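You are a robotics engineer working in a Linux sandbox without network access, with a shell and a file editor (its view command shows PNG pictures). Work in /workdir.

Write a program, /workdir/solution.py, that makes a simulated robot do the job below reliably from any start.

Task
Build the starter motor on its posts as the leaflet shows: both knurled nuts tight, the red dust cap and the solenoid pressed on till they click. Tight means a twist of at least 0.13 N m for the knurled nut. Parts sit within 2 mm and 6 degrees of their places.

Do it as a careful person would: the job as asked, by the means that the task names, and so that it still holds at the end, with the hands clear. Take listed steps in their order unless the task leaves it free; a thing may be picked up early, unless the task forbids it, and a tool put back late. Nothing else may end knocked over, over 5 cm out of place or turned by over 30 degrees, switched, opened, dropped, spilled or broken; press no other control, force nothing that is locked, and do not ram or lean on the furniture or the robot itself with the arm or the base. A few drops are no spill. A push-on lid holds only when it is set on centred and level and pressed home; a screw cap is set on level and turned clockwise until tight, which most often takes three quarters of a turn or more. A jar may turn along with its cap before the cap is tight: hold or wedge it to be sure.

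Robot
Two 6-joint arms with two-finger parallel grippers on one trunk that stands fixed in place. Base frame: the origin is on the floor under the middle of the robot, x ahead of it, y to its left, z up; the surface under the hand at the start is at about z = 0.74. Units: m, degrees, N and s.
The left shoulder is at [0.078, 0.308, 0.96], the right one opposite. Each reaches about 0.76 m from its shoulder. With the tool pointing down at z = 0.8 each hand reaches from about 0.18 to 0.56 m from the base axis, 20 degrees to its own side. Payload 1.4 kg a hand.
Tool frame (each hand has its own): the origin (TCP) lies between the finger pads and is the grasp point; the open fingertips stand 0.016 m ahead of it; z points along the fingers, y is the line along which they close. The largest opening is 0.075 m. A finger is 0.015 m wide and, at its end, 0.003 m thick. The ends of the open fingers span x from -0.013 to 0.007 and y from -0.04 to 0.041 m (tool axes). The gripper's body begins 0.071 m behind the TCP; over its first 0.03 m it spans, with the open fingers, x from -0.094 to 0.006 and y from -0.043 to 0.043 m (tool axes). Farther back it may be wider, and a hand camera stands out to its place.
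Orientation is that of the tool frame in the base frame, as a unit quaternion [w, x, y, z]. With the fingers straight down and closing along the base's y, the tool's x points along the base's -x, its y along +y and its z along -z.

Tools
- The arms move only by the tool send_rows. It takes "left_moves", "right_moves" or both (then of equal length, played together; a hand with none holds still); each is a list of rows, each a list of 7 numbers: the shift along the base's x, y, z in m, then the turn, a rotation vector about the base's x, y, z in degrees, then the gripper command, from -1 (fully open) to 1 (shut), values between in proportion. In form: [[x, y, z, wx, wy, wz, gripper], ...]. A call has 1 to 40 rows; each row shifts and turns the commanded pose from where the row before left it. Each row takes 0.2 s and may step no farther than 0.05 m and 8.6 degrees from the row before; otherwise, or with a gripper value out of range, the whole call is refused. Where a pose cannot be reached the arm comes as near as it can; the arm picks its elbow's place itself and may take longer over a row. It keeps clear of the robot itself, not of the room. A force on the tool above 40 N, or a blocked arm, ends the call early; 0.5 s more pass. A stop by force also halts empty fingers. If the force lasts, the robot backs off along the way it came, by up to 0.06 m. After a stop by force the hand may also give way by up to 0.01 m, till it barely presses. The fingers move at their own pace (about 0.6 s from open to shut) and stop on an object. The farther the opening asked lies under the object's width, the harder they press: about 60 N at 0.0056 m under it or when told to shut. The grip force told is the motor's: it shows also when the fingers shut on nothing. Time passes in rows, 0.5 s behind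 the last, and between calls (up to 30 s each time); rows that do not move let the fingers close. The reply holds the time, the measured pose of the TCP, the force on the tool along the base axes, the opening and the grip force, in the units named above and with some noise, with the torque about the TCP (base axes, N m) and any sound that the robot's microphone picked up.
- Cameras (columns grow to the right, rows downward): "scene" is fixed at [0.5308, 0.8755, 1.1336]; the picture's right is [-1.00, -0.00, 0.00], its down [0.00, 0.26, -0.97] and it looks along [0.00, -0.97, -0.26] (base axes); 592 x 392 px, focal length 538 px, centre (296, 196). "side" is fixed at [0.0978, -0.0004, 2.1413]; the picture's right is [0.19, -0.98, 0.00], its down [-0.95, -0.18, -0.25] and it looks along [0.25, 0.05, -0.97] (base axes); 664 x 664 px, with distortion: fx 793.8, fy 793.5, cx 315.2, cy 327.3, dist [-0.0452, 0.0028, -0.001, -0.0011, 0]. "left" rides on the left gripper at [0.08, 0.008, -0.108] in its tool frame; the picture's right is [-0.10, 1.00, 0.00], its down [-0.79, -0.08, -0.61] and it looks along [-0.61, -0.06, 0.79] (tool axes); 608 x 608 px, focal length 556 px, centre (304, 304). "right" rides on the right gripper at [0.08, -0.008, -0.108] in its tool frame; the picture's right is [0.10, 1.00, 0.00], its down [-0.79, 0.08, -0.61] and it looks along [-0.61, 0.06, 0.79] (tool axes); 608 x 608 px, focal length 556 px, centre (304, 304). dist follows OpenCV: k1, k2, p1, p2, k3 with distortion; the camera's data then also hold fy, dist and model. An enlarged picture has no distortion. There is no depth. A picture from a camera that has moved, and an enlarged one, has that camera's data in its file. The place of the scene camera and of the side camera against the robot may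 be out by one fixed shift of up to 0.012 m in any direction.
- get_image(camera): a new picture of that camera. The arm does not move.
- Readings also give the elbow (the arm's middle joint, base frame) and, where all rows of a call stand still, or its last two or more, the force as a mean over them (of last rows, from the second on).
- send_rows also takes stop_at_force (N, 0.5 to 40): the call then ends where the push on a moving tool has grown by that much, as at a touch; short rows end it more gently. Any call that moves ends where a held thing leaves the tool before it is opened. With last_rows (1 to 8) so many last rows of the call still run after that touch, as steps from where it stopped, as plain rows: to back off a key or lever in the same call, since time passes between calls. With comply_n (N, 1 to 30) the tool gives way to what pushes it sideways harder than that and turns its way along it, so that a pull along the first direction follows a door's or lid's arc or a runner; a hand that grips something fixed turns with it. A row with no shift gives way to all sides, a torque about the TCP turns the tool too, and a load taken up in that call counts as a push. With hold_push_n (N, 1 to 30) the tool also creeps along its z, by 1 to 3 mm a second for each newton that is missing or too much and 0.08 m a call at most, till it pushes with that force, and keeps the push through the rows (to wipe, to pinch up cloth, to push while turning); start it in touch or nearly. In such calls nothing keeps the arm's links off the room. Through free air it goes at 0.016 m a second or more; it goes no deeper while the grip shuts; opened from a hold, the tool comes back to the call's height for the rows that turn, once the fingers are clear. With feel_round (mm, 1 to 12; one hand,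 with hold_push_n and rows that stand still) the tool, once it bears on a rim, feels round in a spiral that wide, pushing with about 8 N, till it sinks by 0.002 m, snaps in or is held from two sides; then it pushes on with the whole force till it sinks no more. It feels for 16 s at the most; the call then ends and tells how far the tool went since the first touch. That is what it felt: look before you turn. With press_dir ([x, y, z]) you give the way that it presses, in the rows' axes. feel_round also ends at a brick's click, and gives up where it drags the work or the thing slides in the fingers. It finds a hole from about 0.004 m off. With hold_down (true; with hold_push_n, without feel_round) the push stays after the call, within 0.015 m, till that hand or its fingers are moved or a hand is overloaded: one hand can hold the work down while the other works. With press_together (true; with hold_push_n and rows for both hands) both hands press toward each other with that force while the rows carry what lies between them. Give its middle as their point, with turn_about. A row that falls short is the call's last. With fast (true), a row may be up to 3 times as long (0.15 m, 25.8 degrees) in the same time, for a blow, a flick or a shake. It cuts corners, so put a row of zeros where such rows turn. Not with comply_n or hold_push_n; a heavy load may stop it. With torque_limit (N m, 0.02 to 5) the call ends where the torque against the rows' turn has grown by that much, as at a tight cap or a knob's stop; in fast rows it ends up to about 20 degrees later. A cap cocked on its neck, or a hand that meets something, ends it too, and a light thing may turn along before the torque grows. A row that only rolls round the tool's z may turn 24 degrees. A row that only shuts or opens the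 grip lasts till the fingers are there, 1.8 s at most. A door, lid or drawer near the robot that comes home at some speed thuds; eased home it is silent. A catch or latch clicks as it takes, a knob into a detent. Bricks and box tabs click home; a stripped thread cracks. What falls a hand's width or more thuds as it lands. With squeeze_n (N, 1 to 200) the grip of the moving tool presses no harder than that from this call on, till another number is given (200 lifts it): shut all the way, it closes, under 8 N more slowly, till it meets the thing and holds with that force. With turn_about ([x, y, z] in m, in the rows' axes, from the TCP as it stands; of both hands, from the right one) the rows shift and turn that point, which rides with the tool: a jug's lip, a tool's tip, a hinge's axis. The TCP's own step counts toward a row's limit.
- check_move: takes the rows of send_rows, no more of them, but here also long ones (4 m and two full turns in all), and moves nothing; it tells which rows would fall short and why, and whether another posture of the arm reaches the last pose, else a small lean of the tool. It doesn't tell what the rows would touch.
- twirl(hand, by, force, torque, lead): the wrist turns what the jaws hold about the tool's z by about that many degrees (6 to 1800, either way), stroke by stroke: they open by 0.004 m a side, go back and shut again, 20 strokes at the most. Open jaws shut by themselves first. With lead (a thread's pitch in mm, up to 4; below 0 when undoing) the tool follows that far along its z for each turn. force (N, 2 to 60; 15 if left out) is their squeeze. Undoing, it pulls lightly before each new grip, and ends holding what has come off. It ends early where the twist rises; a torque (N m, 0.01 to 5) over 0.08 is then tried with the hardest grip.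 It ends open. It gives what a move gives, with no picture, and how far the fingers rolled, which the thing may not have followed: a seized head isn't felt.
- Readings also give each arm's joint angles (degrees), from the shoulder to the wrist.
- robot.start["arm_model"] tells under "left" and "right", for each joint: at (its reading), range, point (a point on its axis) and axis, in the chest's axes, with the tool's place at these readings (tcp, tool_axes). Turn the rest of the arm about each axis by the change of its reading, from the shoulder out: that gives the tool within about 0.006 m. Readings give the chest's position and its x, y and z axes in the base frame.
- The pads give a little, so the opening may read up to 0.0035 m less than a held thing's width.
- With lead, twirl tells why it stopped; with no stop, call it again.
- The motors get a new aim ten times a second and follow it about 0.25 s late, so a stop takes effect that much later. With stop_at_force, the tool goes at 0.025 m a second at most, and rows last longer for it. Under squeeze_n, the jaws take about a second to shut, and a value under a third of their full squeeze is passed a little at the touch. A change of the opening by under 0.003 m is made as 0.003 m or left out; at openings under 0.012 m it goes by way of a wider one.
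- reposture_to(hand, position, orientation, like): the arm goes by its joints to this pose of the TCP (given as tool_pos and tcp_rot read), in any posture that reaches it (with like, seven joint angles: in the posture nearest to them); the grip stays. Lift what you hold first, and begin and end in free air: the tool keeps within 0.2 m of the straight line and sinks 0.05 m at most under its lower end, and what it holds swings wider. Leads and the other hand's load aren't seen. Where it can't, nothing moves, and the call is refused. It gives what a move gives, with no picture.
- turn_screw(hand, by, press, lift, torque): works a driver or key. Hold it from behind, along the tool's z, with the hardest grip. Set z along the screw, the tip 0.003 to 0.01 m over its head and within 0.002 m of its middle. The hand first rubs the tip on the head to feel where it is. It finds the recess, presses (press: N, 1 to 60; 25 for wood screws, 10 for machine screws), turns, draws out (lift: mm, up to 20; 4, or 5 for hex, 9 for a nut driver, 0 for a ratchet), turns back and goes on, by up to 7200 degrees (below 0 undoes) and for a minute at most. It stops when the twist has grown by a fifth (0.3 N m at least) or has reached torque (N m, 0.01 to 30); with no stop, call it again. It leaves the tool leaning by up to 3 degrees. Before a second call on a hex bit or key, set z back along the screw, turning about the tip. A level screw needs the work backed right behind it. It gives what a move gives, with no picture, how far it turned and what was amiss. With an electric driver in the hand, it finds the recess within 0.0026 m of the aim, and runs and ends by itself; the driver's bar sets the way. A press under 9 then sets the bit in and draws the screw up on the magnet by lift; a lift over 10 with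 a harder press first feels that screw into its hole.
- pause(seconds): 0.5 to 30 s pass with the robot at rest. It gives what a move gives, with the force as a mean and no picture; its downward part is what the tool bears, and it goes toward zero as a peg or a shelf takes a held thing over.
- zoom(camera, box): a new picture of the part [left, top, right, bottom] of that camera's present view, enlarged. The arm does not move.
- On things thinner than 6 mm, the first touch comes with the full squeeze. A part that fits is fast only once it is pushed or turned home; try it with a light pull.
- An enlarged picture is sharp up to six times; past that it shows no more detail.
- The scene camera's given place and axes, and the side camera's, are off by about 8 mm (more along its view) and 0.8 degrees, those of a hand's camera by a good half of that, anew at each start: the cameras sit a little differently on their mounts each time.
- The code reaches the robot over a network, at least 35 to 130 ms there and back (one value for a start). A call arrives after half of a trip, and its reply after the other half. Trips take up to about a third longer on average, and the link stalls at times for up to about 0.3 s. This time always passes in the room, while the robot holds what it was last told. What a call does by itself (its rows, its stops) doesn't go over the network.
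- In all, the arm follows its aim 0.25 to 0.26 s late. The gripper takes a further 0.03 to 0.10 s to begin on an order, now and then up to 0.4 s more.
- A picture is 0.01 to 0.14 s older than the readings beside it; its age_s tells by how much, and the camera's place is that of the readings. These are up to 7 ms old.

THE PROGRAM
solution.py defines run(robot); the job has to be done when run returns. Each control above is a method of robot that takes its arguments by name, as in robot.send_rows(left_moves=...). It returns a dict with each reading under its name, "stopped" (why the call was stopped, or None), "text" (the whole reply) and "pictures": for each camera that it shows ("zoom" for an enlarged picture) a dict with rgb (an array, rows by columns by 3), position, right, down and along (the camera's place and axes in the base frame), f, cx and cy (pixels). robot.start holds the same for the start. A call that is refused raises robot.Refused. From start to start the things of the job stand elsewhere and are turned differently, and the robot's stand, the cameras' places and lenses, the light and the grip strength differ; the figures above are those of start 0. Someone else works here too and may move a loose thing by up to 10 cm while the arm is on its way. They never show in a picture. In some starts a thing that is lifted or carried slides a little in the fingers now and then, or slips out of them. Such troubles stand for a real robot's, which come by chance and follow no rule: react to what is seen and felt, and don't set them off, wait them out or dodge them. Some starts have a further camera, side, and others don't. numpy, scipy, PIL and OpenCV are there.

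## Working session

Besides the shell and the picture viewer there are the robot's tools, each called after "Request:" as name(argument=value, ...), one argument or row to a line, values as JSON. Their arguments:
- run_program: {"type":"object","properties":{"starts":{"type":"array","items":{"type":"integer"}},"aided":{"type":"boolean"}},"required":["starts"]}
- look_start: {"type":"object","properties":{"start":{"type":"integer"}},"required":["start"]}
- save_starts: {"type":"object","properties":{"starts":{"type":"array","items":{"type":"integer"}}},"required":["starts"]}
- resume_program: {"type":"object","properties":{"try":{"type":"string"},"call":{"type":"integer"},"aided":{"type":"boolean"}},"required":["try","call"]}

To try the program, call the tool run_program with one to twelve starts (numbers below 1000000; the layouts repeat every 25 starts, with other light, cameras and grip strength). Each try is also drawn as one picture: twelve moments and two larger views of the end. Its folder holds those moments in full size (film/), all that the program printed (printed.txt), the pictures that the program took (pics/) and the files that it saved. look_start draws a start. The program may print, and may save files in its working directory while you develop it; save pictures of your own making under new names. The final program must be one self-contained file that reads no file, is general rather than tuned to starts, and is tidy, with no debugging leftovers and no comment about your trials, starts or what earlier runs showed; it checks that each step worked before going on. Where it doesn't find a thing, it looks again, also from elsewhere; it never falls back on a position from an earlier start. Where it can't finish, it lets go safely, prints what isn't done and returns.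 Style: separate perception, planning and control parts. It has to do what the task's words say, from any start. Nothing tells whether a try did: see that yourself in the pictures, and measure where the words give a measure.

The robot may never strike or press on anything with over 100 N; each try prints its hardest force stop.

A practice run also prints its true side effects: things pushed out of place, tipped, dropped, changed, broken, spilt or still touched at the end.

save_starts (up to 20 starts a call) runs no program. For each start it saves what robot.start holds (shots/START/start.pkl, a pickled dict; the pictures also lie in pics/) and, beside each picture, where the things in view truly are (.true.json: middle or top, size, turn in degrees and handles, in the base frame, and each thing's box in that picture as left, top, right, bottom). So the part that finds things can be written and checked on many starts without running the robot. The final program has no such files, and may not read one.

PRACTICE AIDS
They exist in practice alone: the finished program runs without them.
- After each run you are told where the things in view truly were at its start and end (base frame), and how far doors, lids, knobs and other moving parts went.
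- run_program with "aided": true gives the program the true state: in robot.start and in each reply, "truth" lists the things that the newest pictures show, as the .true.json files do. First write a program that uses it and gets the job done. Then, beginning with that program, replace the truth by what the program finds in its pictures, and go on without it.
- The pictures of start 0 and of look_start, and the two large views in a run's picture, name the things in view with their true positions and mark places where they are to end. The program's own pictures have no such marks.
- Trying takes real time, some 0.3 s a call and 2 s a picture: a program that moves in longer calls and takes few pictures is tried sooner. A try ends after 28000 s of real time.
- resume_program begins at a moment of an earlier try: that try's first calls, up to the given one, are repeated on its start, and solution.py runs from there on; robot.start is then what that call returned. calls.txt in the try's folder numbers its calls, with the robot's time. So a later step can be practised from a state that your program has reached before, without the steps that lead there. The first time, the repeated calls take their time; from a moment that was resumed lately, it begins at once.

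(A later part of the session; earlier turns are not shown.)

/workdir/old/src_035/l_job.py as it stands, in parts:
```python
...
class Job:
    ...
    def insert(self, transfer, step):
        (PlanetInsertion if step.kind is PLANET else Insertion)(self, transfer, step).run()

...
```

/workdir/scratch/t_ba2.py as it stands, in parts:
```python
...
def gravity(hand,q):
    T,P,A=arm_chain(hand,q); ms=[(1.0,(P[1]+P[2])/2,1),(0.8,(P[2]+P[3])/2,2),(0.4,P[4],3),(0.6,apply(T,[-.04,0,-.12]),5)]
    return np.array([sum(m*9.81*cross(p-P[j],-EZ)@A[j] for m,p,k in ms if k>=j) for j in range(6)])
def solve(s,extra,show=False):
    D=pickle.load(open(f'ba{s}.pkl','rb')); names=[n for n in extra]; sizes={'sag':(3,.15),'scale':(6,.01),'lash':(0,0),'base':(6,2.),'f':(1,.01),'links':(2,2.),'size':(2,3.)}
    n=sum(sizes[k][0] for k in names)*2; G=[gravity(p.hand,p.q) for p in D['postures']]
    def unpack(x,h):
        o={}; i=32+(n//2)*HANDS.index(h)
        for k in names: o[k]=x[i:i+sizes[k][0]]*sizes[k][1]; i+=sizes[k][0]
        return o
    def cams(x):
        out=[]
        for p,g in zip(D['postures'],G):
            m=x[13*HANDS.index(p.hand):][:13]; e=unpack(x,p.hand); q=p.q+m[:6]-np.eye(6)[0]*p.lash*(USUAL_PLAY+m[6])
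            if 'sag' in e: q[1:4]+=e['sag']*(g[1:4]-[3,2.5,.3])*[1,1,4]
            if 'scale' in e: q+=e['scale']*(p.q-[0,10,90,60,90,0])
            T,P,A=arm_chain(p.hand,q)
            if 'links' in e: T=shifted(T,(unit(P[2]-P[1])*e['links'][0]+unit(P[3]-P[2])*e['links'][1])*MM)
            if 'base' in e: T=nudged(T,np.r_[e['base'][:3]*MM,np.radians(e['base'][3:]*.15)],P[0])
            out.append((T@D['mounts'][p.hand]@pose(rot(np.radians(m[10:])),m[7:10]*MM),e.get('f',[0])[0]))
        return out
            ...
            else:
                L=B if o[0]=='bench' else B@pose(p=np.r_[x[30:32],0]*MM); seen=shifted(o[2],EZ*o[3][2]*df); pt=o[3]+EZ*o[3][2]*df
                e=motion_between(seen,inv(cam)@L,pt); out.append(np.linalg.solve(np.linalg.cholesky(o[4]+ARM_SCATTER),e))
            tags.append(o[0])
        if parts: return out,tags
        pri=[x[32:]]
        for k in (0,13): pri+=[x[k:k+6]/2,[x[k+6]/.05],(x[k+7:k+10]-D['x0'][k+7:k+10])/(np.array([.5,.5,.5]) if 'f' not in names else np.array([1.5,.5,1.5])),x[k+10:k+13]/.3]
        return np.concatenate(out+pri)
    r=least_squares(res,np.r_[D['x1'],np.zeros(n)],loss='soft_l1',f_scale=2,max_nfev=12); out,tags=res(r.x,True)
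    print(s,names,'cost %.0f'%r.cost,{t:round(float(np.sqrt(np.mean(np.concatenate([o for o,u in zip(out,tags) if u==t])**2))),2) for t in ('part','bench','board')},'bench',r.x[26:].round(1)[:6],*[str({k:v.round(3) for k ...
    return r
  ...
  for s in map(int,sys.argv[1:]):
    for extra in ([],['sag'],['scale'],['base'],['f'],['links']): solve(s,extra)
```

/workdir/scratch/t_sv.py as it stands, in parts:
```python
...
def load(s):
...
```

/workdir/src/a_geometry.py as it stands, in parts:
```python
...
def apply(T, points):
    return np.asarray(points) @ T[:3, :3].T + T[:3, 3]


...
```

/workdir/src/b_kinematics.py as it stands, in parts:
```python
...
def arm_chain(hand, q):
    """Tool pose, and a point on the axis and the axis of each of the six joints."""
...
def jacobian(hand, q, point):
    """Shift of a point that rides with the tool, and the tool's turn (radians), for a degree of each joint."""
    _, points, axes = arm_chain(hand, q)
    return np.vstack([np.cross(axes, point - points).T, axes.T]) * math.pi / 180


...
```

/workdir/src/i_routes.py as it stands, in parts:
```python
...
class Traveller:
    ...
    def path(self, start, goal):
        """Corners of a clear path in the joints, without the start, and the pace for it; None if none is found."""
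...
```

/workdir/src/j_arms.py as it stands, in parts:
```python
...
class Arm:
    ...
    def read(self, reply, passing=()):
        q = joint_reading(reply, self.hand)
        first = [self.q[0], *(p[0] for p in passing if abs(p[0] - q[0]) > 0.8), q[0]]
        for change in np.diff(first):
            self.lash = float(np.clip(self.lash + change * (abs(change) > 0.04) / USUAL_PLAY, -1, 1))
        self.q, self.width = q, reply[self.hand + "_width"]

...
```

```bash
cd /workdir/scratch; python3 - <<'E'
s=open('t_ba2.py').read()
s=s.replace("'base':(6,2.)","'base':(6,7.)").replace("np.radians(e['base'][3:]*.15)","np.radians(e['base'][3:]*[.1,.1,0.001])")
s=s.replace("for extra in ([],['sag'],['scale'],['base'],['f'],['links']): solve(s,extra)","for extra in (['base'],['base','sag']): r=solve(s,extra)\n    print('     ',r.x[:6].round(2),r.x[13:19].round(2),r.x[[6,19]].round(2))")
open('t_ba2.py','w').write(s)
E
OMP_NUM_THREADS=1 python3 t_ba2.py 0 1 2 3 4 5 > a.txt & OMP_NUM_THREADS=1 python3 t_ba2.py 6 7 9 10 14 15 > b.txt; wait; cat a.txt b.txt | sed -e "s/'//g" -e 's/  */ /g' | cut -c1-330
```

```text
0 [base] cost 77 {part: 0.64, bench: 0.71, board: 0.69} bench [477.2 5.2 751.6 0. 24.5 -15. ] {base: ([ 2.23 , -1.287, 2.472, 1.274, -8.21 , -0.003])} {base: ([-7.203, -1.775, 3.918, -2.321, -3.531, -0.005])}
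0 [base, sag] cost 49 {part: 0.47, bench: 0.6, board: 0.58} bench [477.2 5.1 751.6 0. 24.6 -14.7] {base: ([ 3.595, -1.758, -0.179, 2.885, -5.927, -0.004]), sag: ([0.024, 0.051, 0.205])} {base: ([-5.722, -1.389, 0.81 , -1.318, -5.045, -0.004]), sag: ([0.05 , 0.037, 0.205])}
 [ 0.35 -0. 0.8 0.29 0.64 -2.67] [-0.34 -0.08 0.56 -1.62 -1.69 -0.78] [0.01 0.01]
1 [base] cost 66 {part: 0.56, bench: 0.68, board: 0.67} bench [427.4 5.2 752.1 -0.1 24.5 -15.1] {base: ([ 4.575, -2.697, 2.662, 1.137, -13.073, 0.026])} {base: ([10.776, 2.461, 4.936, -1.532, -8.278, 0.018])}
1 [base, sag] cost 61 {part: 0.58, bench: 0.77, board: 0.6} bench [426. 4.2 751.9 -0. 25.8 -14.1] {base: ([ 4.245, -3.694, -0.149, 2.352, -10.834, 0.031]), sag: ([0.056, 0.042, 0.106])} {base: ([11.365, 2.083, -0.4 , -2.316, -8.541, 0.027]), sag: ([0.048, 0.026, 0.069])}
 [ 0.15 0.25 1.09 0.48 1.06 -1.36] [ 0.53 0.28 0.83 2.29 1.14 -2.18] [0.04 0.02]
2 [base] cost 84 {part: 0.67, bench: 0.77, board: 0.75} bench [427.4 55.1 751.8 0. 24.7 -15. ] {base: ([-12.559, 3.82 , 2.005, 2.446, -9.564, 0.016])} {base: ([ -3.286, -0.269, 5.583, -1.663, -11.572, 0.022])}
2 [base, sag] cost 77 {part: 0.72, bench: 1.01, board: 0.63} bench [428.9 54.7 750.2 0.1 23.8 -13.7] {base: ([-10.889, 2.668, 0.404, 3.4 , -6.453, 0.028]), sag: ([0.044, 0.062, 0.134])} {base: ([ -0.451, -0.373, 0.842, -0.112, -12.744, 0.05 ]), sag: ([0.06 , 0.059, 0.186])}
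 [-0.46 0.28 0.31 -2.86 -1.62 1.14] [ 0.39 0.29 1.48 -1.85 0.32 -0.82] [-0. 0.01]
3 [base] cost 49 {part: 0.46, bench: 0.61, board: 0.58} bench [427.3 154.8 751.2 0. 24.6 -14.4] {base: ([-7.945, 0.407, 1.085, 3.14 , -7.093, 0.001])} {base: ([ -2.295, -0.874, 8.129, 1.128, -12.767, 0.007])}
3 [base, sag] cost 30 {part: 0.42, bench: 0.59, board: 0.45} bench [427.3 154.7 751.2 0. 24.5 -14.3] {base: ([-5.262, -0.149, 0.21 , 4.916, -3.87 , -0. ]), sag: ([0.079, 0.035, 0.117])} {base: ([-0.174, 1.312, 0.724, -1.347, -7.613, 0.007]), sag: ([0.084, 0.078, 0.101])}
 [ 0. -0.54 0.89 -1.9 -0.11 0.87] [ 0.6 -0.03 0.78 -0.61 1.96 0.61] [ 0.02 -0.05]
4 [base] cost 66 {part: 0.52, bench: 0.65, board: 0.66} bench [427.3 55.2 751.6 -0. 24.7 -14.6] {base: ([ 15.602, 1.77 , -3.132, 5.674, -12.39 , -0.013])} {base: ([ 8.99 , -2.143, 4.68 , -5.414, -4.386, -0.004])}
4 [base, sag] cost 51 {part: 0.45, bench: 0.64, board: 0.59} bench [427. 55.2 751.8 -0. 24.8 -14.6] {base: ([ 16.565, 1.712, -3.918, 5.523, -11.363, -0.032]), sag: ([0.033, 0.059, 0.159])} {base: ([ 9.795, -1.536, 0.572, -6.343, -2.426, -0.006]), sag: ([0.054, 0.059, 0.127])}
 [-0.11 0.65 0.6 3.73 -0.79 -1.26] [-0.03 -0.37 1.14 1.5 -0.58 -0.53] [ 0.04 -0.07]
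5 [base] cost 68 {part: 0.63, bench: 0.71, board: 0.64} bench [427.3 5.2 751.6 -0. 24.6 -15.1] {base: ([-8.716, 2.53 , 2.174, 2.43 , -8.946, 0.004])} {base: ([-9.856, 1.971, 2.307, 0.262, -4.837, 0.004])}
5 [base, sag] cost 42 {part: 0.43, bench: 0.6, board: 0.52} bench [427.3 5.1 751.5 0. 24.6 -14.9] {base: ([-7.005, 1.497, 0.543, 3.961, -6.934, 0.003]), sag: ([ 0.063, -0.01 , 0.028])} {base: ([-8.673, 2.498, -1.498, -0.487, -5.091, 0.007]), sag: ([ 0.082, -0.084, 0.133])}
 [-0.32 0.45 0.15 -1.74 -0.67 2.29] [ 0.5 -0.76 0.93 -2.46 1.7 0.09] [ 0.01 -0.01]
6 [base] cost 66 {part: 0.55, bench: 0.74, board: 0.66} bench [427. 105.2 752. -0.1 24.9 -15.2] {base: ([ 1.838, 1.192, -0.387, 3.67 , -8.149, 0.003])} {base: ([-12.473, -3.946, 3.638, -4.153, -8.816, -0.009])}
6 [base, sag] cost 35 {part: 0.34, bench: 0.57, board: 0.46} bench [427.1 105.1 751.7 -0. 24.7 -14.9] {base: ([ 3.448, 0.681, -2.963, 4.693, -5.996, 0.003]), sag: ([0.056, 0.056, 0.135])} {base: ([-10.015, -3.146, 1.29 , -3.44 , -8.891, -0.009]), sag: ([0.098, 0.016, 0.045])}
 [-0.2 -0.06 0.13 0.85 -0.96 -1.6 ] [-0.68 -0.04 0.75 -2.63 -2.78 1.33] [-0.01 -0.01]
7 [base] cost 65 {part: 0.67, bench: 0.61, board: 0.61} bench [377.1 5. 752. 0. 24.3 -14.9] {base: ([ 1.027, 0.592, 0.955, 5.265, -5.371, 0.002])} {base: ([-12.835, -2.094, 10.431, -5.167, -10.163, 0.002])}
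7 [base, sag] cost 41 {part: 0.51, bench: 0.52, board: 0.48} bench [377. 4.9 752.1 0. 24.3 -14.7] {base: ([ 0.565, 0.63 , -0.875, 3.475, -5.151, 0.001]), sag: ([0.017, 0.095, 0.144])} {base: ([-11.746, -2.042, -1.008, -5.378, -5.599, 0.004]), sag: ([0.092, 0.095, 0.19 ])}
 [-0.08 0.39 -0.19 0.45 -0.16 -0.14] [ 0.3 -0.39 0.02 -2.76 0.15 0.98] [-0.06 -0.12]
9 [base] cost 60 {part: 0.55, bench: 0.69, board: 0.66} bench [427.1 55.2 751.8 -0. 24.8 -14.8] {base: ([ 5.185, 1.793, -0.252, 3.484, 0.358, 0.006])} {base: ([ 2.078, -0.36 , 2.175, -0.322, -4.195, 0.008])}
9 [base, sag] cost 39 {part: 0.41, bench: 0.6, board: 0.52} bench [427.2 55. 751.8 0. 24.8 -14.6] {base: ([ 6.07 , 1.237, -3.983, 4.564, 2.493, 0.006]), sag: ([0.046, 0.049, 0.141])} {base: ([ 3.355, -0.029, -0.379, -0.125, -4.909, 0.009]), sag: ([0.054, 0.023, 0.144])}
 [-0.44 -0.62 -0.26 1.98 -1.32 0.67] [ 0.75 -0.35 0.91 0.25 2.03 3.11] [ 0.02 -0.03]
10 [base] cost 67 {part: 0.67, bench: 0.69, board: 0.66} bench [477.1 54.9 751.6 0. 24.6 -15. ] {base: ([ 2.945, -3.002, 0.101, 2.806, -10.421, 0.004])} {base: ([ 11.028, -2.11 , 2.129, 1.71 , -12.411, 0.003])}
10 [base, sag] cost 48 {part: 0.61, bench: 0.6, board: 0.52} bench [477. 54.9 751.7 0. 24.6 -14.8] {base: ([ 4.249, -3.315, -1.565, 3.208, -8.406, 0.003]), sag: ([0.025, 0.03 , 0.17 ])} {base: ([ 13.285, -0.237, -1.634, -0.708, -10.751, 0.005]), sag: ([0.087, 0.081, 0.177])}
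 [-0.27 0.46 0.46 0.9 -0.23 -3.2 ] [ 0.32 0.14 0.94 2.63 0.08 -1.51] [-0.03 -0.02]
14 [base] cost 79 {part: 0.67, bench: 0.73, board: 0.69} bench [427.4 105. 751.6 -0. 24.8 -15. ] {base: ([-3.478, 0.954, 1.812, -0.146, -5.001, 0.002])} {base: ([-5.579, 1.193, 0.961, -3.783, -6.549, -0.001])}
14 [base, sag] cost 44 {part: 0.49, bench: 0.61, board: 0.51} bench [427.3 105. 751.3 -0. 24.7 -14.7] {base: ([-1.785, 0.583, -1.067, 1.874, -1.664, 0. ]), sag: ([0.059, 0.057, 0.175])} {base: ([-3.919, 1.504, 2.033, -1.577, -7.871, 0.001]), sag: ([ 0.107, -0.053, -0.007])}
 [-0.05 -0.55 0.51 -0.6 -0.01 1.09] [ 0.06 -0.15 1.55 -2.33 -0.37 -2.33] [ 0.01 -0.03]
15 [base] cost 69 {part: 0.57, bench: 0.64, board: 0.67} bench [477.1 104.9 752.1 -0.1 24.7 -15.1] {base: ([ -1.528, -2.661, 1.943, -0.601, -11.444, -0.007])} {base: ([-10.558, -1.118, -0.703, -2.747, -3.313, 0.008])}
15 [base, sag] cost 38 {part: 0.4, bench: 0.54, board: 0.5} bench [477.1 104.9 751.9 -0. 24.7 -14.9] {base: ([ 0.231, -2.936, 0.274, 0.913, -8.371, -0.008]), sag: ([0.058, 0.07 , 0.088])} {base: ([-8.563, -0.87 , -0.33 , -1.43 , -4.46 , 0.009]), sag: ([0.1 , 0.005, 0.009])}
 [ 0.67 0.39 0.45 -0.27 2.03 -2.33] [ 0.74 -0.12 0.01 -1.64 1.66 3.01] [ 0. -0.01]
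```

```bash
cd /workdir; cat src/j_arms.py; grep -n "solve_joints\|arm_chain\|jacobian(" src/[ghi]_*.py src/o_*.py | cut -c1-170
```

```text
from f_calibration import *
from i_routes import *

FRICTION = np.array([0.16, 0.48, 0.36, 0.25, 0.28, 0.22])
STIFFNESS = np.radians([75, 70, 75, 10.5, 10.5, 10.5])
STEP_SCATTER = np.array([0.16, 0.10, 0.11, 0.10, 0.09, 0.08])
BLOCKING_STRAIN = np.array([1.3, 1.8, 2.0, 4.0, 3.5, 3.0])
JOINT_SETS = np.array(list(itertools.product((False, True), repeat=6))[1:])
SHOULDER_JOINT = np.eye(6)[1]


class Stuck(Exception):
    """Something that was tried did not work out."""


class Dropped(Stuck):
    """A part has left the hand."""

    def __init__(self, kind, where):
        super().__init__(f"the {kind.name} has left the hand")
        self.kind, self.where = kind, where


def grip_value(opening):
    return float(np.clip(1 - 2 * opening / FULL_OPENING, -1, 1))


class Arm:
    """One arm: what it was told, what it reads, and what it holds.

    Each joint trails its aim by a bias and by its friction, on the side given by way. The orders sent lie beyond
    the aims by what the joints give under a force: the load's weight, less any push. lash tells on which side of its
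    play the first joint lies. fix takes the calibrated tool pose to the true one as last seen near here. exit lists
    the points through which the tool gets back into free air."""

    def __init__(self, hand, reply):
        self.hand, self.grip, self.load = hand, -1.0, None
        self.q = joint_reading(reply, hand)
        self.aim, self.told, self.way = self.q.copy(), self.q.copy(), np.zeros(6)
        self.bias, self.friction = np.zeros(6), FRICTION.copy()
        self.lash, self.fix, self.push, self.astray, self.exit = 0.0, np.eye(4), 0.0, False, []
        self.free_twists = []
        self.read(reply)

    def read(self, reply, passing=()):
        q = joint_reading(reply, self.hand)
        first = [self.q[0], *(p[0] for p in passing if abs(p[0] - q[0]) > 0.8), q[0]]
        for change in np.diff(first):
            self.lash = float(np.clip(self.lash + change * (abs(change) > 0.04) / USUAL_PLAY, -1, 1))
        self.q, self.width = q, reply[self.hand + "_width"]

    def hold(self, load):
        self.load, self.push, self.bias = load, 0.0, self.bias * (self.weight < 0.3)

    @property
    def weight(self):
        return self.load.kind.grams * 9.81e-3 if self.load else 0.0

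    @property
    def posture(self):
        return Posture(self.hand, self.q, self.lash)

    @property
    def strain(self):
        """By how many degrees each joint is held back from its aim, beyond what is usual."""
        return self.aim - self.q - self.bias - self.way * self.friction

    @property
    def blocked(self):
        return bool((np.abs(self.strain) > BLOCKING_STRAIN).any())

    def learn_trail(self, before):
        """Learns from how the joints have come to rest after a move through free air."""
        surprise = np.clip(self.strain, -0.8, 0.8) * (np.abs(self.q - before) > 0.15)
        self.bias = np.clip(self.bias + 0.3 * surprise, -1.5, 1.5)
        self.friction = np.clip(self.friction + 0.17 * surprise * self.way, 0.5 * FRICTION, 2.2 * FRICTION)

    def give(self, q, force):
        """By how many degrees the joints give way to a force on the middle of what the hand holds."""
        point = apply(arm_chain(self.hand, q)[0], self.load.middle if self.load else EZ * 0.012)
        return np.degrees(force @ jacobian(self.hand, q, point)[:3]) / STIFFNESS

    def order_for(self, aim):
        return aim + self.give(aim, EZ * (self.weight - self.push))

    def slack_aim(self):
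        """An aim that urges the joints on less, so that a jolt leaves the arm where it is."""
        way, self.way = self.way, np.zeros(6)
        return self.aim - way * 0.7 * FRICTION

    def aims_along(self, joints):
        """Aims that take the joints through some angles. Joints that needn't move keep their aims."""
        aim, anchor, aims = self.aim.copy(), self.q.copy(), []
        for q in joints:
            moved = np.abs(q - anchor) > 0.1
            self.way[moved], anchor[moved] = np.sign(q - anchor)[moved], q[moved]
            aim[moved] = (q + self.bias + self.way * self.friction)[moved]
            aims.append(aim.copy())
        return aims

    def aim_after(self, step):
        """The aim for a small step of some joints. A joint that goes on the same way is always urged further."""
        way = np.sign(step)
        change = self.q + step + self.bias + way * self.friction - self.aim
        change = way * np.maximum(way * change, np.maximum(0.6 * np.abs(step), 0.12))
        self.way = np.where(step != 0, way, self.way)
        return self.aim + change


class Rig:
    """Moves the arms, in true coordinates."""

    def __init__(self, robot, calibration):
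        self.robot, self.calibration, self.reply = robot, calibration, robot.start
        self.arms, self.heard = {hand: Arm(hand, robot.start) for hand in HANDS}, ""

    def tool(self, hand):
        arm = self.arms[hand]
        return arm.fix @ self.calibration.tool(arm.posture)

    def joints(self, hand):
        return self.arms[hand].q + self.calibration.offsets(hand)

    def bodies(self, hand):
        """A hand as shapes, with what it holds."""
        arm, tool = self.arms[hand], self.tool(hand)
        held = [(arm.load.kind.shape, tool @ arm.load.T)] if arm.load else []
        return gripper_bodies(tool, arm.width) + held

    def take_reply(self, reply, aims=None):
        self.reply = reply
        for hand, arm in self.arms.items():
            arm.read(reply, (aims or {}).get(hand, ()))

    def rebase(self, hand):
        arm = self.arms[hand]
        arm.told, arm.way, arm.push, arm.astray = arm.q.copy(), np.zeros(6), 0.0, True
        arm.aim = arm.q - arm.give(arm.q, EZ * arm.weight)

    def resync(self, hand):
        """Gives an arm in free air its order anew, whole, after a move that fell short left that order in doubt."""
        arm = self.arms[hand]
        arm.aim, arm.way = arm.q.copy(), np.zeros(6)
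        order = arm.order_for(arm.aim)
        tool = arm_chain(hand, order)[0]
        try:
            self.take_reply(self.robot.reposture_to(hand=hand, position=tool[:3, 3].tolist(), like=np.insert(order, 2, 0).tolist(),
                                                    orientation=np.roll(Rotation.from_matrix(tool[:3, :3]).as_quat(), 1).tolist()))
            arm.told, arm.bias, arm.astray = order, np.zeros(6), False
        except self.robot.Refused:
            arm.aim = arm.told - arm.give(arm.q, EZ * arm.weight)

    def play(self, aims, pace=1.0, rest=0, free=False, grip=None, **options):
        """Takes the arms through their lists of aims together.

        rest is the number of still rows after the move, and grip their grip; free says that nothing is touched."""
        before = {hand: self.arms[hand].q for hand in aims}
        rows = {}
        for hand, corners in aims.items():
            arm = self.arms[hand]
            tools, orders = [arm_chain(hand, arm.told)[0]], [arm.order_for(aim) for aim in corners]
            for a, b in zip([arm.told, *orders], orders):
                tools += joint_steps(hand, a, b, 0.048 * pace, 8.4 * pace)[1]
            rows[hand] = [[*(b[:3, 3] - a[:3, 3]).tolist(), *np.degrees(rotvec(b[:3, :3] @ a[:3, :3].T)).tolist(), arm.grip]
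                          for a, b in zip(tools, tools[1:])]
            arm.aim, arm.told = corners[-1], orders[-1]
        count = max(map(len, rows.values())) + rest
        for hand in rows:
            self.arms[hand].grip = self.arms[hand].grip if grip is None else grip
            rows[hand] += [[0.0] * 6 + [self.arms[hand].grip]] * (count - len(rows[hand]))
        for first in range(0, count, 40):
            reply = self.robot.send_rows(**{hand + "_moves": rows[hand][first:first + 40] for hand in rows}, **options)
            trouble = reply["stopped"] or ("out of reach" in reply["text"] and "a pose was out of reach")
            self.heard += reply.get("heard") or ""
            self.take_reply(reply, aims if trouble or first + 40 >= count else None)
            for hand, arm in self.arms.items():
                lost = arm.load if arm.load and arm.width < max(0.35 * arm.load.width, arm.load.width - 9 * MM) else None
                if lost or (hand in aims and arm.load and "left the tool" in str(trouble)):
                    lost, arm.load = arm.load, None
                    self.rebase(hand)
                    raise Dropped(lost.kind, apply(self.tool(hand), lost.middle))
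            if trouble:
                for hand in aims:
                    self.rebase(hand)
                note("stopped", text=[line for line in reply["text"].split("\n") if "stopped" in line or "out of reach" in line])
                raise Stuck("a move was cut short")
        for hand in aims if free else ():
            if not self.arms[hand].blocked:
                self.arms[hand].learn_trail(before[hand])

    def travel(self, paths, pace=1.0):
        """Follows paths of true joint angles through free air."""
        for hand in paths:
            self.arms[hand].fix, self.arms[hand].exit = np.eye(4), []
            if self.arms[hand].astray:
                self.resync(hand)
        self.play({hand: self.arms[hand].aims_along(np.array(path) - self.calibration.offsets(hand))
                   for hand, path in paths.items()}, pace, rest=2, free=True)

    def motor_angles(self, hand, tools):
        """The readings at which the tool is at some true poses."""
        arm = self.arms[hand]
        joints = solve_joints(hand, inv(arm.fix) @ np.array(tools))[0]
        lash = np.clip(arm.lash + (joints[-1, 0] - self.joints(hand)[0]) / USUAL_PLAY, -1, 1)
        return np.clip(joints - self.calibration.offsets(hand, lash), JOINT_LOW - 1, JOINT_HIGH + 1)

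    def follow(self, hand, tools, **options):
        self.play({hand: self.arms[hand].aims_along(self.motor_angles(hand, tools))}, **options)

    def go_straight(self, hand, goal, stride=0.02, **options):
        """Moves the tool along a line, by a stride a row."""
        start = self.tool(hand)
        distance, angle = gap(start, goal)
        shares = np.linspace(0, 1, int(max(distance / stride, angle / 6)) + 2)[1:]
        self.follow(hand, [blend(start, goal, s) for s in shares], **options)

    def step_joints(self, hand, step, **options):
        self.play({hand: [self.arms[hand].aim_after(step)]}, **options)

    def miss(self, hand, goal, point, tolerances):
        """How far a point of the tool is from where a goal pose has it, and the tool's turn, in tolerances."""
        tool = self.tool(hand)
        return motion_between(tool, goal, apply(tool, point)) / in_metres(tolerances)

    def is_within(self, hand, goal, point, tolerances):
        x, y, z, *turns = self.miss(hand, goal, point, tolerances)
        return max(math.hypot(x, y), abs(z), np.linalg.norm(turns)) < 1

    def settle(self, hand, goal, point, tolerances, tries=5):
        """Brings the tool to a pose within tolerances (mm and degrees, base axes), moving as few joints as it can."""
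        for _ in range(tries):
            if self.is_within(hand, goal, point, tolerances):
                return True
            arm = self.arms[hand]
            rates = jacobian(hand, self.joints(hand), apply(self.calibration.tool(arm.posture), point))
            step = surest_step(rates / in_metres(tolerances)[:, None], self.miss(hand, goal, point, tolerances), arm.way)
            self.step_joints(hand, step, rest=1 + int(np.abs(step).max() > 0.6), free=True)
            if arm.blocked:
                note("blocked", strain=arm.strain)
                raise Stuck("the hand has met something")
        return self.is_within(hand, goal, point, tolerances)

    def set_opening(self, hand, opening):
        self.arms[hand].grip = grip_value(opening)
        self.play({hand: [self.arms[hand].aim]})

    def let_go(self, hand, opening):
        arm = self.arms[hand]
        arm.hold(None)
        arm.grip = grip_value(opening)
        self.play({hand: [arm.slack_aim()]}, rest=1)

    def shut(self, hand, squeeze):
        self.play({hand: [self.arms[hand].slack_aim()]}, rest=1, grip=1.0, squeeze_n=squeeze)


def in_metres(tolerances):
    return np.r_[np.array(tolerances[:3]) * MM, np.radians(tolerances[3:])]


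def surest_step(rates, miss, way):
    """The step of the joints that is likeliest to end near the goal, given how each joint that moves will scatter."""
    options = []
    for joints in JOINT_SETS:
        used, step = rates[:, joints], np.zeros(6)
        step[joints] = np.linalg.solve(used.T @ used + 0.3 * np.eye(joints.sum()), used.T @ miss)
        scatter = rates * joints * (STEP_SCATTER + 0.04 * (step * way <= 0) + 0.04 * np.abs(step))
        spread, left = scatter @ scatter.T + 0.25 * np.eye(6), miss - rates @ step
        if np.abs(step[joints]).min() > 0.06 or joints.all():
            options.append((left @ np.linalg.solve(spread, left) + np.linalg.slogdet(spread)[1], step))
    return min(options, key=lambda option: option[0])[1]
src/g_world.py:180:    tool, joints, _ = arm_chain(hand, q)
src/h_grasps.py:105:    q, margin = solve_joints(hand, tools)
src/h_grasps.py:218:        good &= np.minimum.accumulate(solve_joints(hand, tools)[1]) > 3
src/i_routes.py:84:        tools = [arm_chain(hand, q)[0] for q in joints]
src/i_routes.py:110:            middle = apply(arm_chain(self.hand, q)[0] @ self.load[1], self.load[0].middle)
src/i_routes.py:118:        tools = np.array([arm_chain(self.hand, corners[0])[0]] + [tool for _, tools in steps for tool in tools])
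src/i_routes.py:130:        above, margin = solve_joints(self.hand, raised(arm_chain(self.hand, q)[0], EZ * by))
src/i_routes.py:164:    usable[1:] &= np.abs(np.diff(solve_joints(hand, tools)[0], axis=0)).max(1) < 4 * STROKE_STEP
src/i_routes.py:173:        headroom = np.minimum(solve_joints(hand, raised(tools, EZ * NUT_HEADROOM))[1], 15)
src/i_routes.py:201:    joints = solve_joints(traveller.hand, tools)[0]
src/o_insertion.py:52:        if self.site.others.clearance(tools, width, width, enough=MM).min() < -1.2 * MM or solve_joints(self.hand, tools)[1].min() < 1.5:
src/o_insertion.py:66:            sink = jacobian(hand, rig.joints(hand), self.point(height + lead))[:3, 1]
src/o_insertion.py:78:            sink = jacobian(self.hand, rig.joints(self.hand), self.point(self.height))[2, 1]
```

```bash
cd /workdir/scratch; python3 - <<'E'
s=open('t_ba2.py').read()
s=s.replace("def solve(","def gravity(hand,q): return -jacobian(hand,q,apply(arm_chain(hand,q)[0],[-.04,0,-.12]))[2]*180/np.pi\ndef solve(",1)
s=s.replace("'sag':(3,.15)","'sag':(4,.5)").replace("q[1:4]+=e['sag']*(g[1:4]-[3,2.5,.3])*[1,1,4]","q[1:5]+=(e['sag']+[1,.6,2.5,2.5])*g[1:5]*[1,1,1,1]")
s=s.replace("for extra in (['base'],['base','sag']): r=solve(s,extra)","r=solve(s,['base','sag']); np.save(f'ba{s}.npy',r.x)")
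s=s.replace("(4,.5)","(4,np.array([.5,.5,1.5,1.5]))").replace("max_nfev=12","max_nfev=25")
open('t_ba2.py','w').write(s)
E
OMP_NUM_THREADS=1 python3 t_ba2.py 0 1 2 3 4 5 > a.txt & OMP_NUM_THREADS=1 python3 t_ba2.py 6 7 9 10 14 15 > b.txt; wait; cat a.txt b.txt | grep cost | cut -c1-110; python3 - <<'E'
import numpy as np,glob,pickle,sys
sys.path.insert(0,'/workdir/dev'); from devjob import *
S=(0,1,2,3,4,5,6,7,9,10,14,15); X=np.array([np.load(f'/workdir/scratch/ba{s}.npy') for s in S]); X0=np.array([pickle.load(open(f'/workdir/scratch/ba{s}.pkl','rb'))['x0'] for s in S])
sc=np.r_[7,7,7,.7,.7,.007,.5,.5,1.5,1.5]
for h in (0,1):
    A=np.c_[X[:,13*h:13*h+13],X[:,32+10*h:42+10*h]*sc]; print(A.mean(0)); print(A.std(0)); print('mount diff',(X[:,13*h+7:13*h+10]-X0[:,13*h+7:13*h+10]).mean(0),(X[:,13*h+7:13*h+10]-X0[:,13*h+7:13*h+10]).std(0))
print(X[:,26:32].mean(0),X[:,26:32].std(0))
E
grep -n "trunk_gap" ../src/*.py; sed -n 75,135p ../src/i_routes.py
```

```text
0 ['base', 'sag'] cost 47 {'part': 0.47, 'bench': 0.6, 'board': 0.57} bench [477.2   5.1 751.7   0.   24.5 -14
1 ['base', 'sag'] cost 44 {'part': 0.47, 'bench': 0.56, 'board': 0.52} bench [426.9   4.9 751.8  -0.   24.8 -1
2 ['base', 'sag'] cost 52 {'part': 0.47, 'bench': 0.69, 'board': 0.55} bench [427.3  55.1 751.9   0.1  24.6 -1
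3 ['base', 'sag'] cost 28 {'part': 0.39, 'bench': 0.55, 'board': 0.43} bench [427.3 154.7 751.2   0.   24.5 -1
4 ['base', 'sag'] cost 46 {'part': 0.41, 'bench': 0.6, 'board': 0.53} bench [427.2  55.  751.7  -0.   24.6 -14
5 ['base', 'sag'] cost 41 {'part': 0.44, 'bench': 0.58, 'board': 0.51} bench [427.3   5.1 751.6   0.   24.6 -1
6 ['base', 'sag'] cost 34 {'part': 0.31, 'bench': 0.55, 'board': 0.45} bench [427.1 105.1 751.7  -0.   24.7 -1
7 ['base', 'sag'] cost 41 {'part': 0.51, 'bench': 0.52, 'board': 0.47} bench [377.1   5.  752.1   0.   24.3 -1
9 ['base', 'sag'] cost 35 {'part': 0.39, 'bench': 0.58, 'board': 0.49} bench [427.1  55.  751.8   0.   24.8 -1
10 ['base', 'sag'] cost 45 {'part': 0.58, 'bench': 0.59, 'board': 0.5} bench [477.   54.9 751.7   0.   24.6 -1
14 ['base', 'sag'] cost 43 {'part': 0.47, 'bench': 0.59, 'board': 0.51} bench [427.3 105.  751.4  -0.   24.6 -
15 ['base', 'sag'] cost 36 {'part': 0.38, 'bench': 0.52, 'board': 0.48} bench [477.1 104.9 751.9  -0.   24.7 -
[-0.07 -0.06  0.24  0.   -0.17 -0.57  0.01  0.5  -0.24 -1.53 -0.03 -0.08 -0.08  1.09 -0.22 -1.05  0.27 -0.72  0.    0.12  0.12  0.79  1.12]
[0.31 0.39 0.34 1.73 0.99 1.7  0.02 2.59 2.5  4.94 0.23 0.19 0.16 6.99 2.06 1.83 0.14 0.36 0.   0.18 0.07 0.45 0.23]
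mount diff [ 0.01 -0.09 -1.04] [0.09 0.1  0.31]
[ 0.23 -0.27  0.66 -0.99  0.29  0.07 -0.02 -0.3  -0.44  0.46 -0.11 -0.05 -0.06 -1.43 -0.22  0.86 -0.16 -0.78  0.    0.42  0.09  0.63  0.7 ]
[0.42 0.36 0.44 1.9  1.44 1.72 0.03 2.87 1.97 6.16 0.21 0.29 0.15 8.37 1.74 1.24 0.19 0.3  0.   0.23 0.1  0.69 0.45]
mount diff [ 0.03 -0.35 -0.69] [0.15 0.11 0.23]
[435.49  59.16 751.72   0.01  24.62 -14.8 ] [27.61 47.63  0.22  0.02  0.12  0.19]
../src/g_world.py:173:def trunk_gap(tools):
../src/h_grasps.py:108:    room = trunk_gap(tools)
../src/i_routes.py:101:        room = np.minimum(room, trunk_gap(tools) + 10 * MM)
        routes += [[first, (stage, second), (second, there)] for second in standing if stage not in standing]
    return best_route(routes)


def joint_steps(hand, a, b, reach, degrees):
    """Joint angles from a (left out) to b, in steps that move the tool by no more than reach and degrees."""
    count = 1
    while True:
        joints = np.linspace(a, b, count + 1)
        tools = [arm_chain(hand, q)[0] for q in joints]
        worst = max(max(d / reach, angle / degrees) for d, angle in map(gap, tools, tools[1:]))
        if worst <= 1:
            return joints[1:], tools[1:]
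        count = max(count + 1, int(count * worst))


class Traveller:
    """An arm as the path planner sees it: its opening, what it holds, and the balls that cover the other arm."""

    def __init__(self, world, hand, width, load, other):
        self.world, self.hand, self.width, self.load, self.other = world, hand, width, load, other
        self.obstacles = Obstacles(world.bodies() + [(MOUNT, np.eye(4))])

    def room(self, tools):
        room = np.minimum(self.obstacles.clearance(tools, self.width, self.width, self.load, PATH_MARGIN),
                          ground_clearance(self.world, tools, self.width))
        room = np.minimum(room, trunk_gap(tools) + 10 * MM)
        if self.load:
            points = transformed(tools @ self.load[1], self.load[0].skin[::15])
            room = np.minimum(room, (points[..., 2] - self.world.ground(points, 10 * MM)).min(1))
        return room

    def arm_gap(self, q):
        balls = arm_balls(self.hand, q)
        if self.load:
            middle = apply(arm_chain(self.hand, q)[0] @ self.load[1], self.load[0].middle)
            balls = np.vstack([balls[0], middle]), np.r_[balls[1], self.load[0].radius]
        return ball_gap(balls, self.other)

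    def margin_of(self, corners):
        """The share of the wanted distance that a path keeps; less is wanted toward ends that are tight themselves."""
        steps = [joint_steps(self.hand, a, b, 0.018, 6) for a, b in zip(corners, corners[1:])]
        joints = np.vstack([corners[:1]] + [joints for joints, _ in steps])
        tools = np.array([arm_chain(self.hand, corners[0])[0]] + [tool for _, tools in steps for tool in tools])
        way = np.r_[0, np.cumsum(np.linalg.norm(np.diff(tools[:, :3, 3], axis=0), axis=1))]

        def kept(values, margin):
            eased = np.minimum(values[0] + 0.15 * way, values[-1] + 0.15 * (way[-1] - way)) - 3 * MM
            return np.where(values < eased, values / margin, 1).min()

        share = kept(self.room(tools), PATH_MARGIN)
        return min(share, kept(np.array([self.arm_gap(q) for q in joints]), ARM_MARGIN)) if share > 0.3 else share

    def lifted(self, q, by):
        """The joints with the hand higher up: straight up where the arm reaches, else swung up from the shoulder."""
        above, margin = solve_joints(self.hand, raised(arm_chain(self.hand, q)[0], EZ * by))
        return above[0] if margin[0] > 4 else np.maximum(q - np.eye(6)[1] * by / (7 * MM), JOINT_LOW + 4)

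    def path(self, start, goal):
        """Corners of a clear path in the joints, without the start, and the pace for it; None if none is found."""
        heights = (0, 0.04, 0.08, 0.13, 0.19, 0.26)
```

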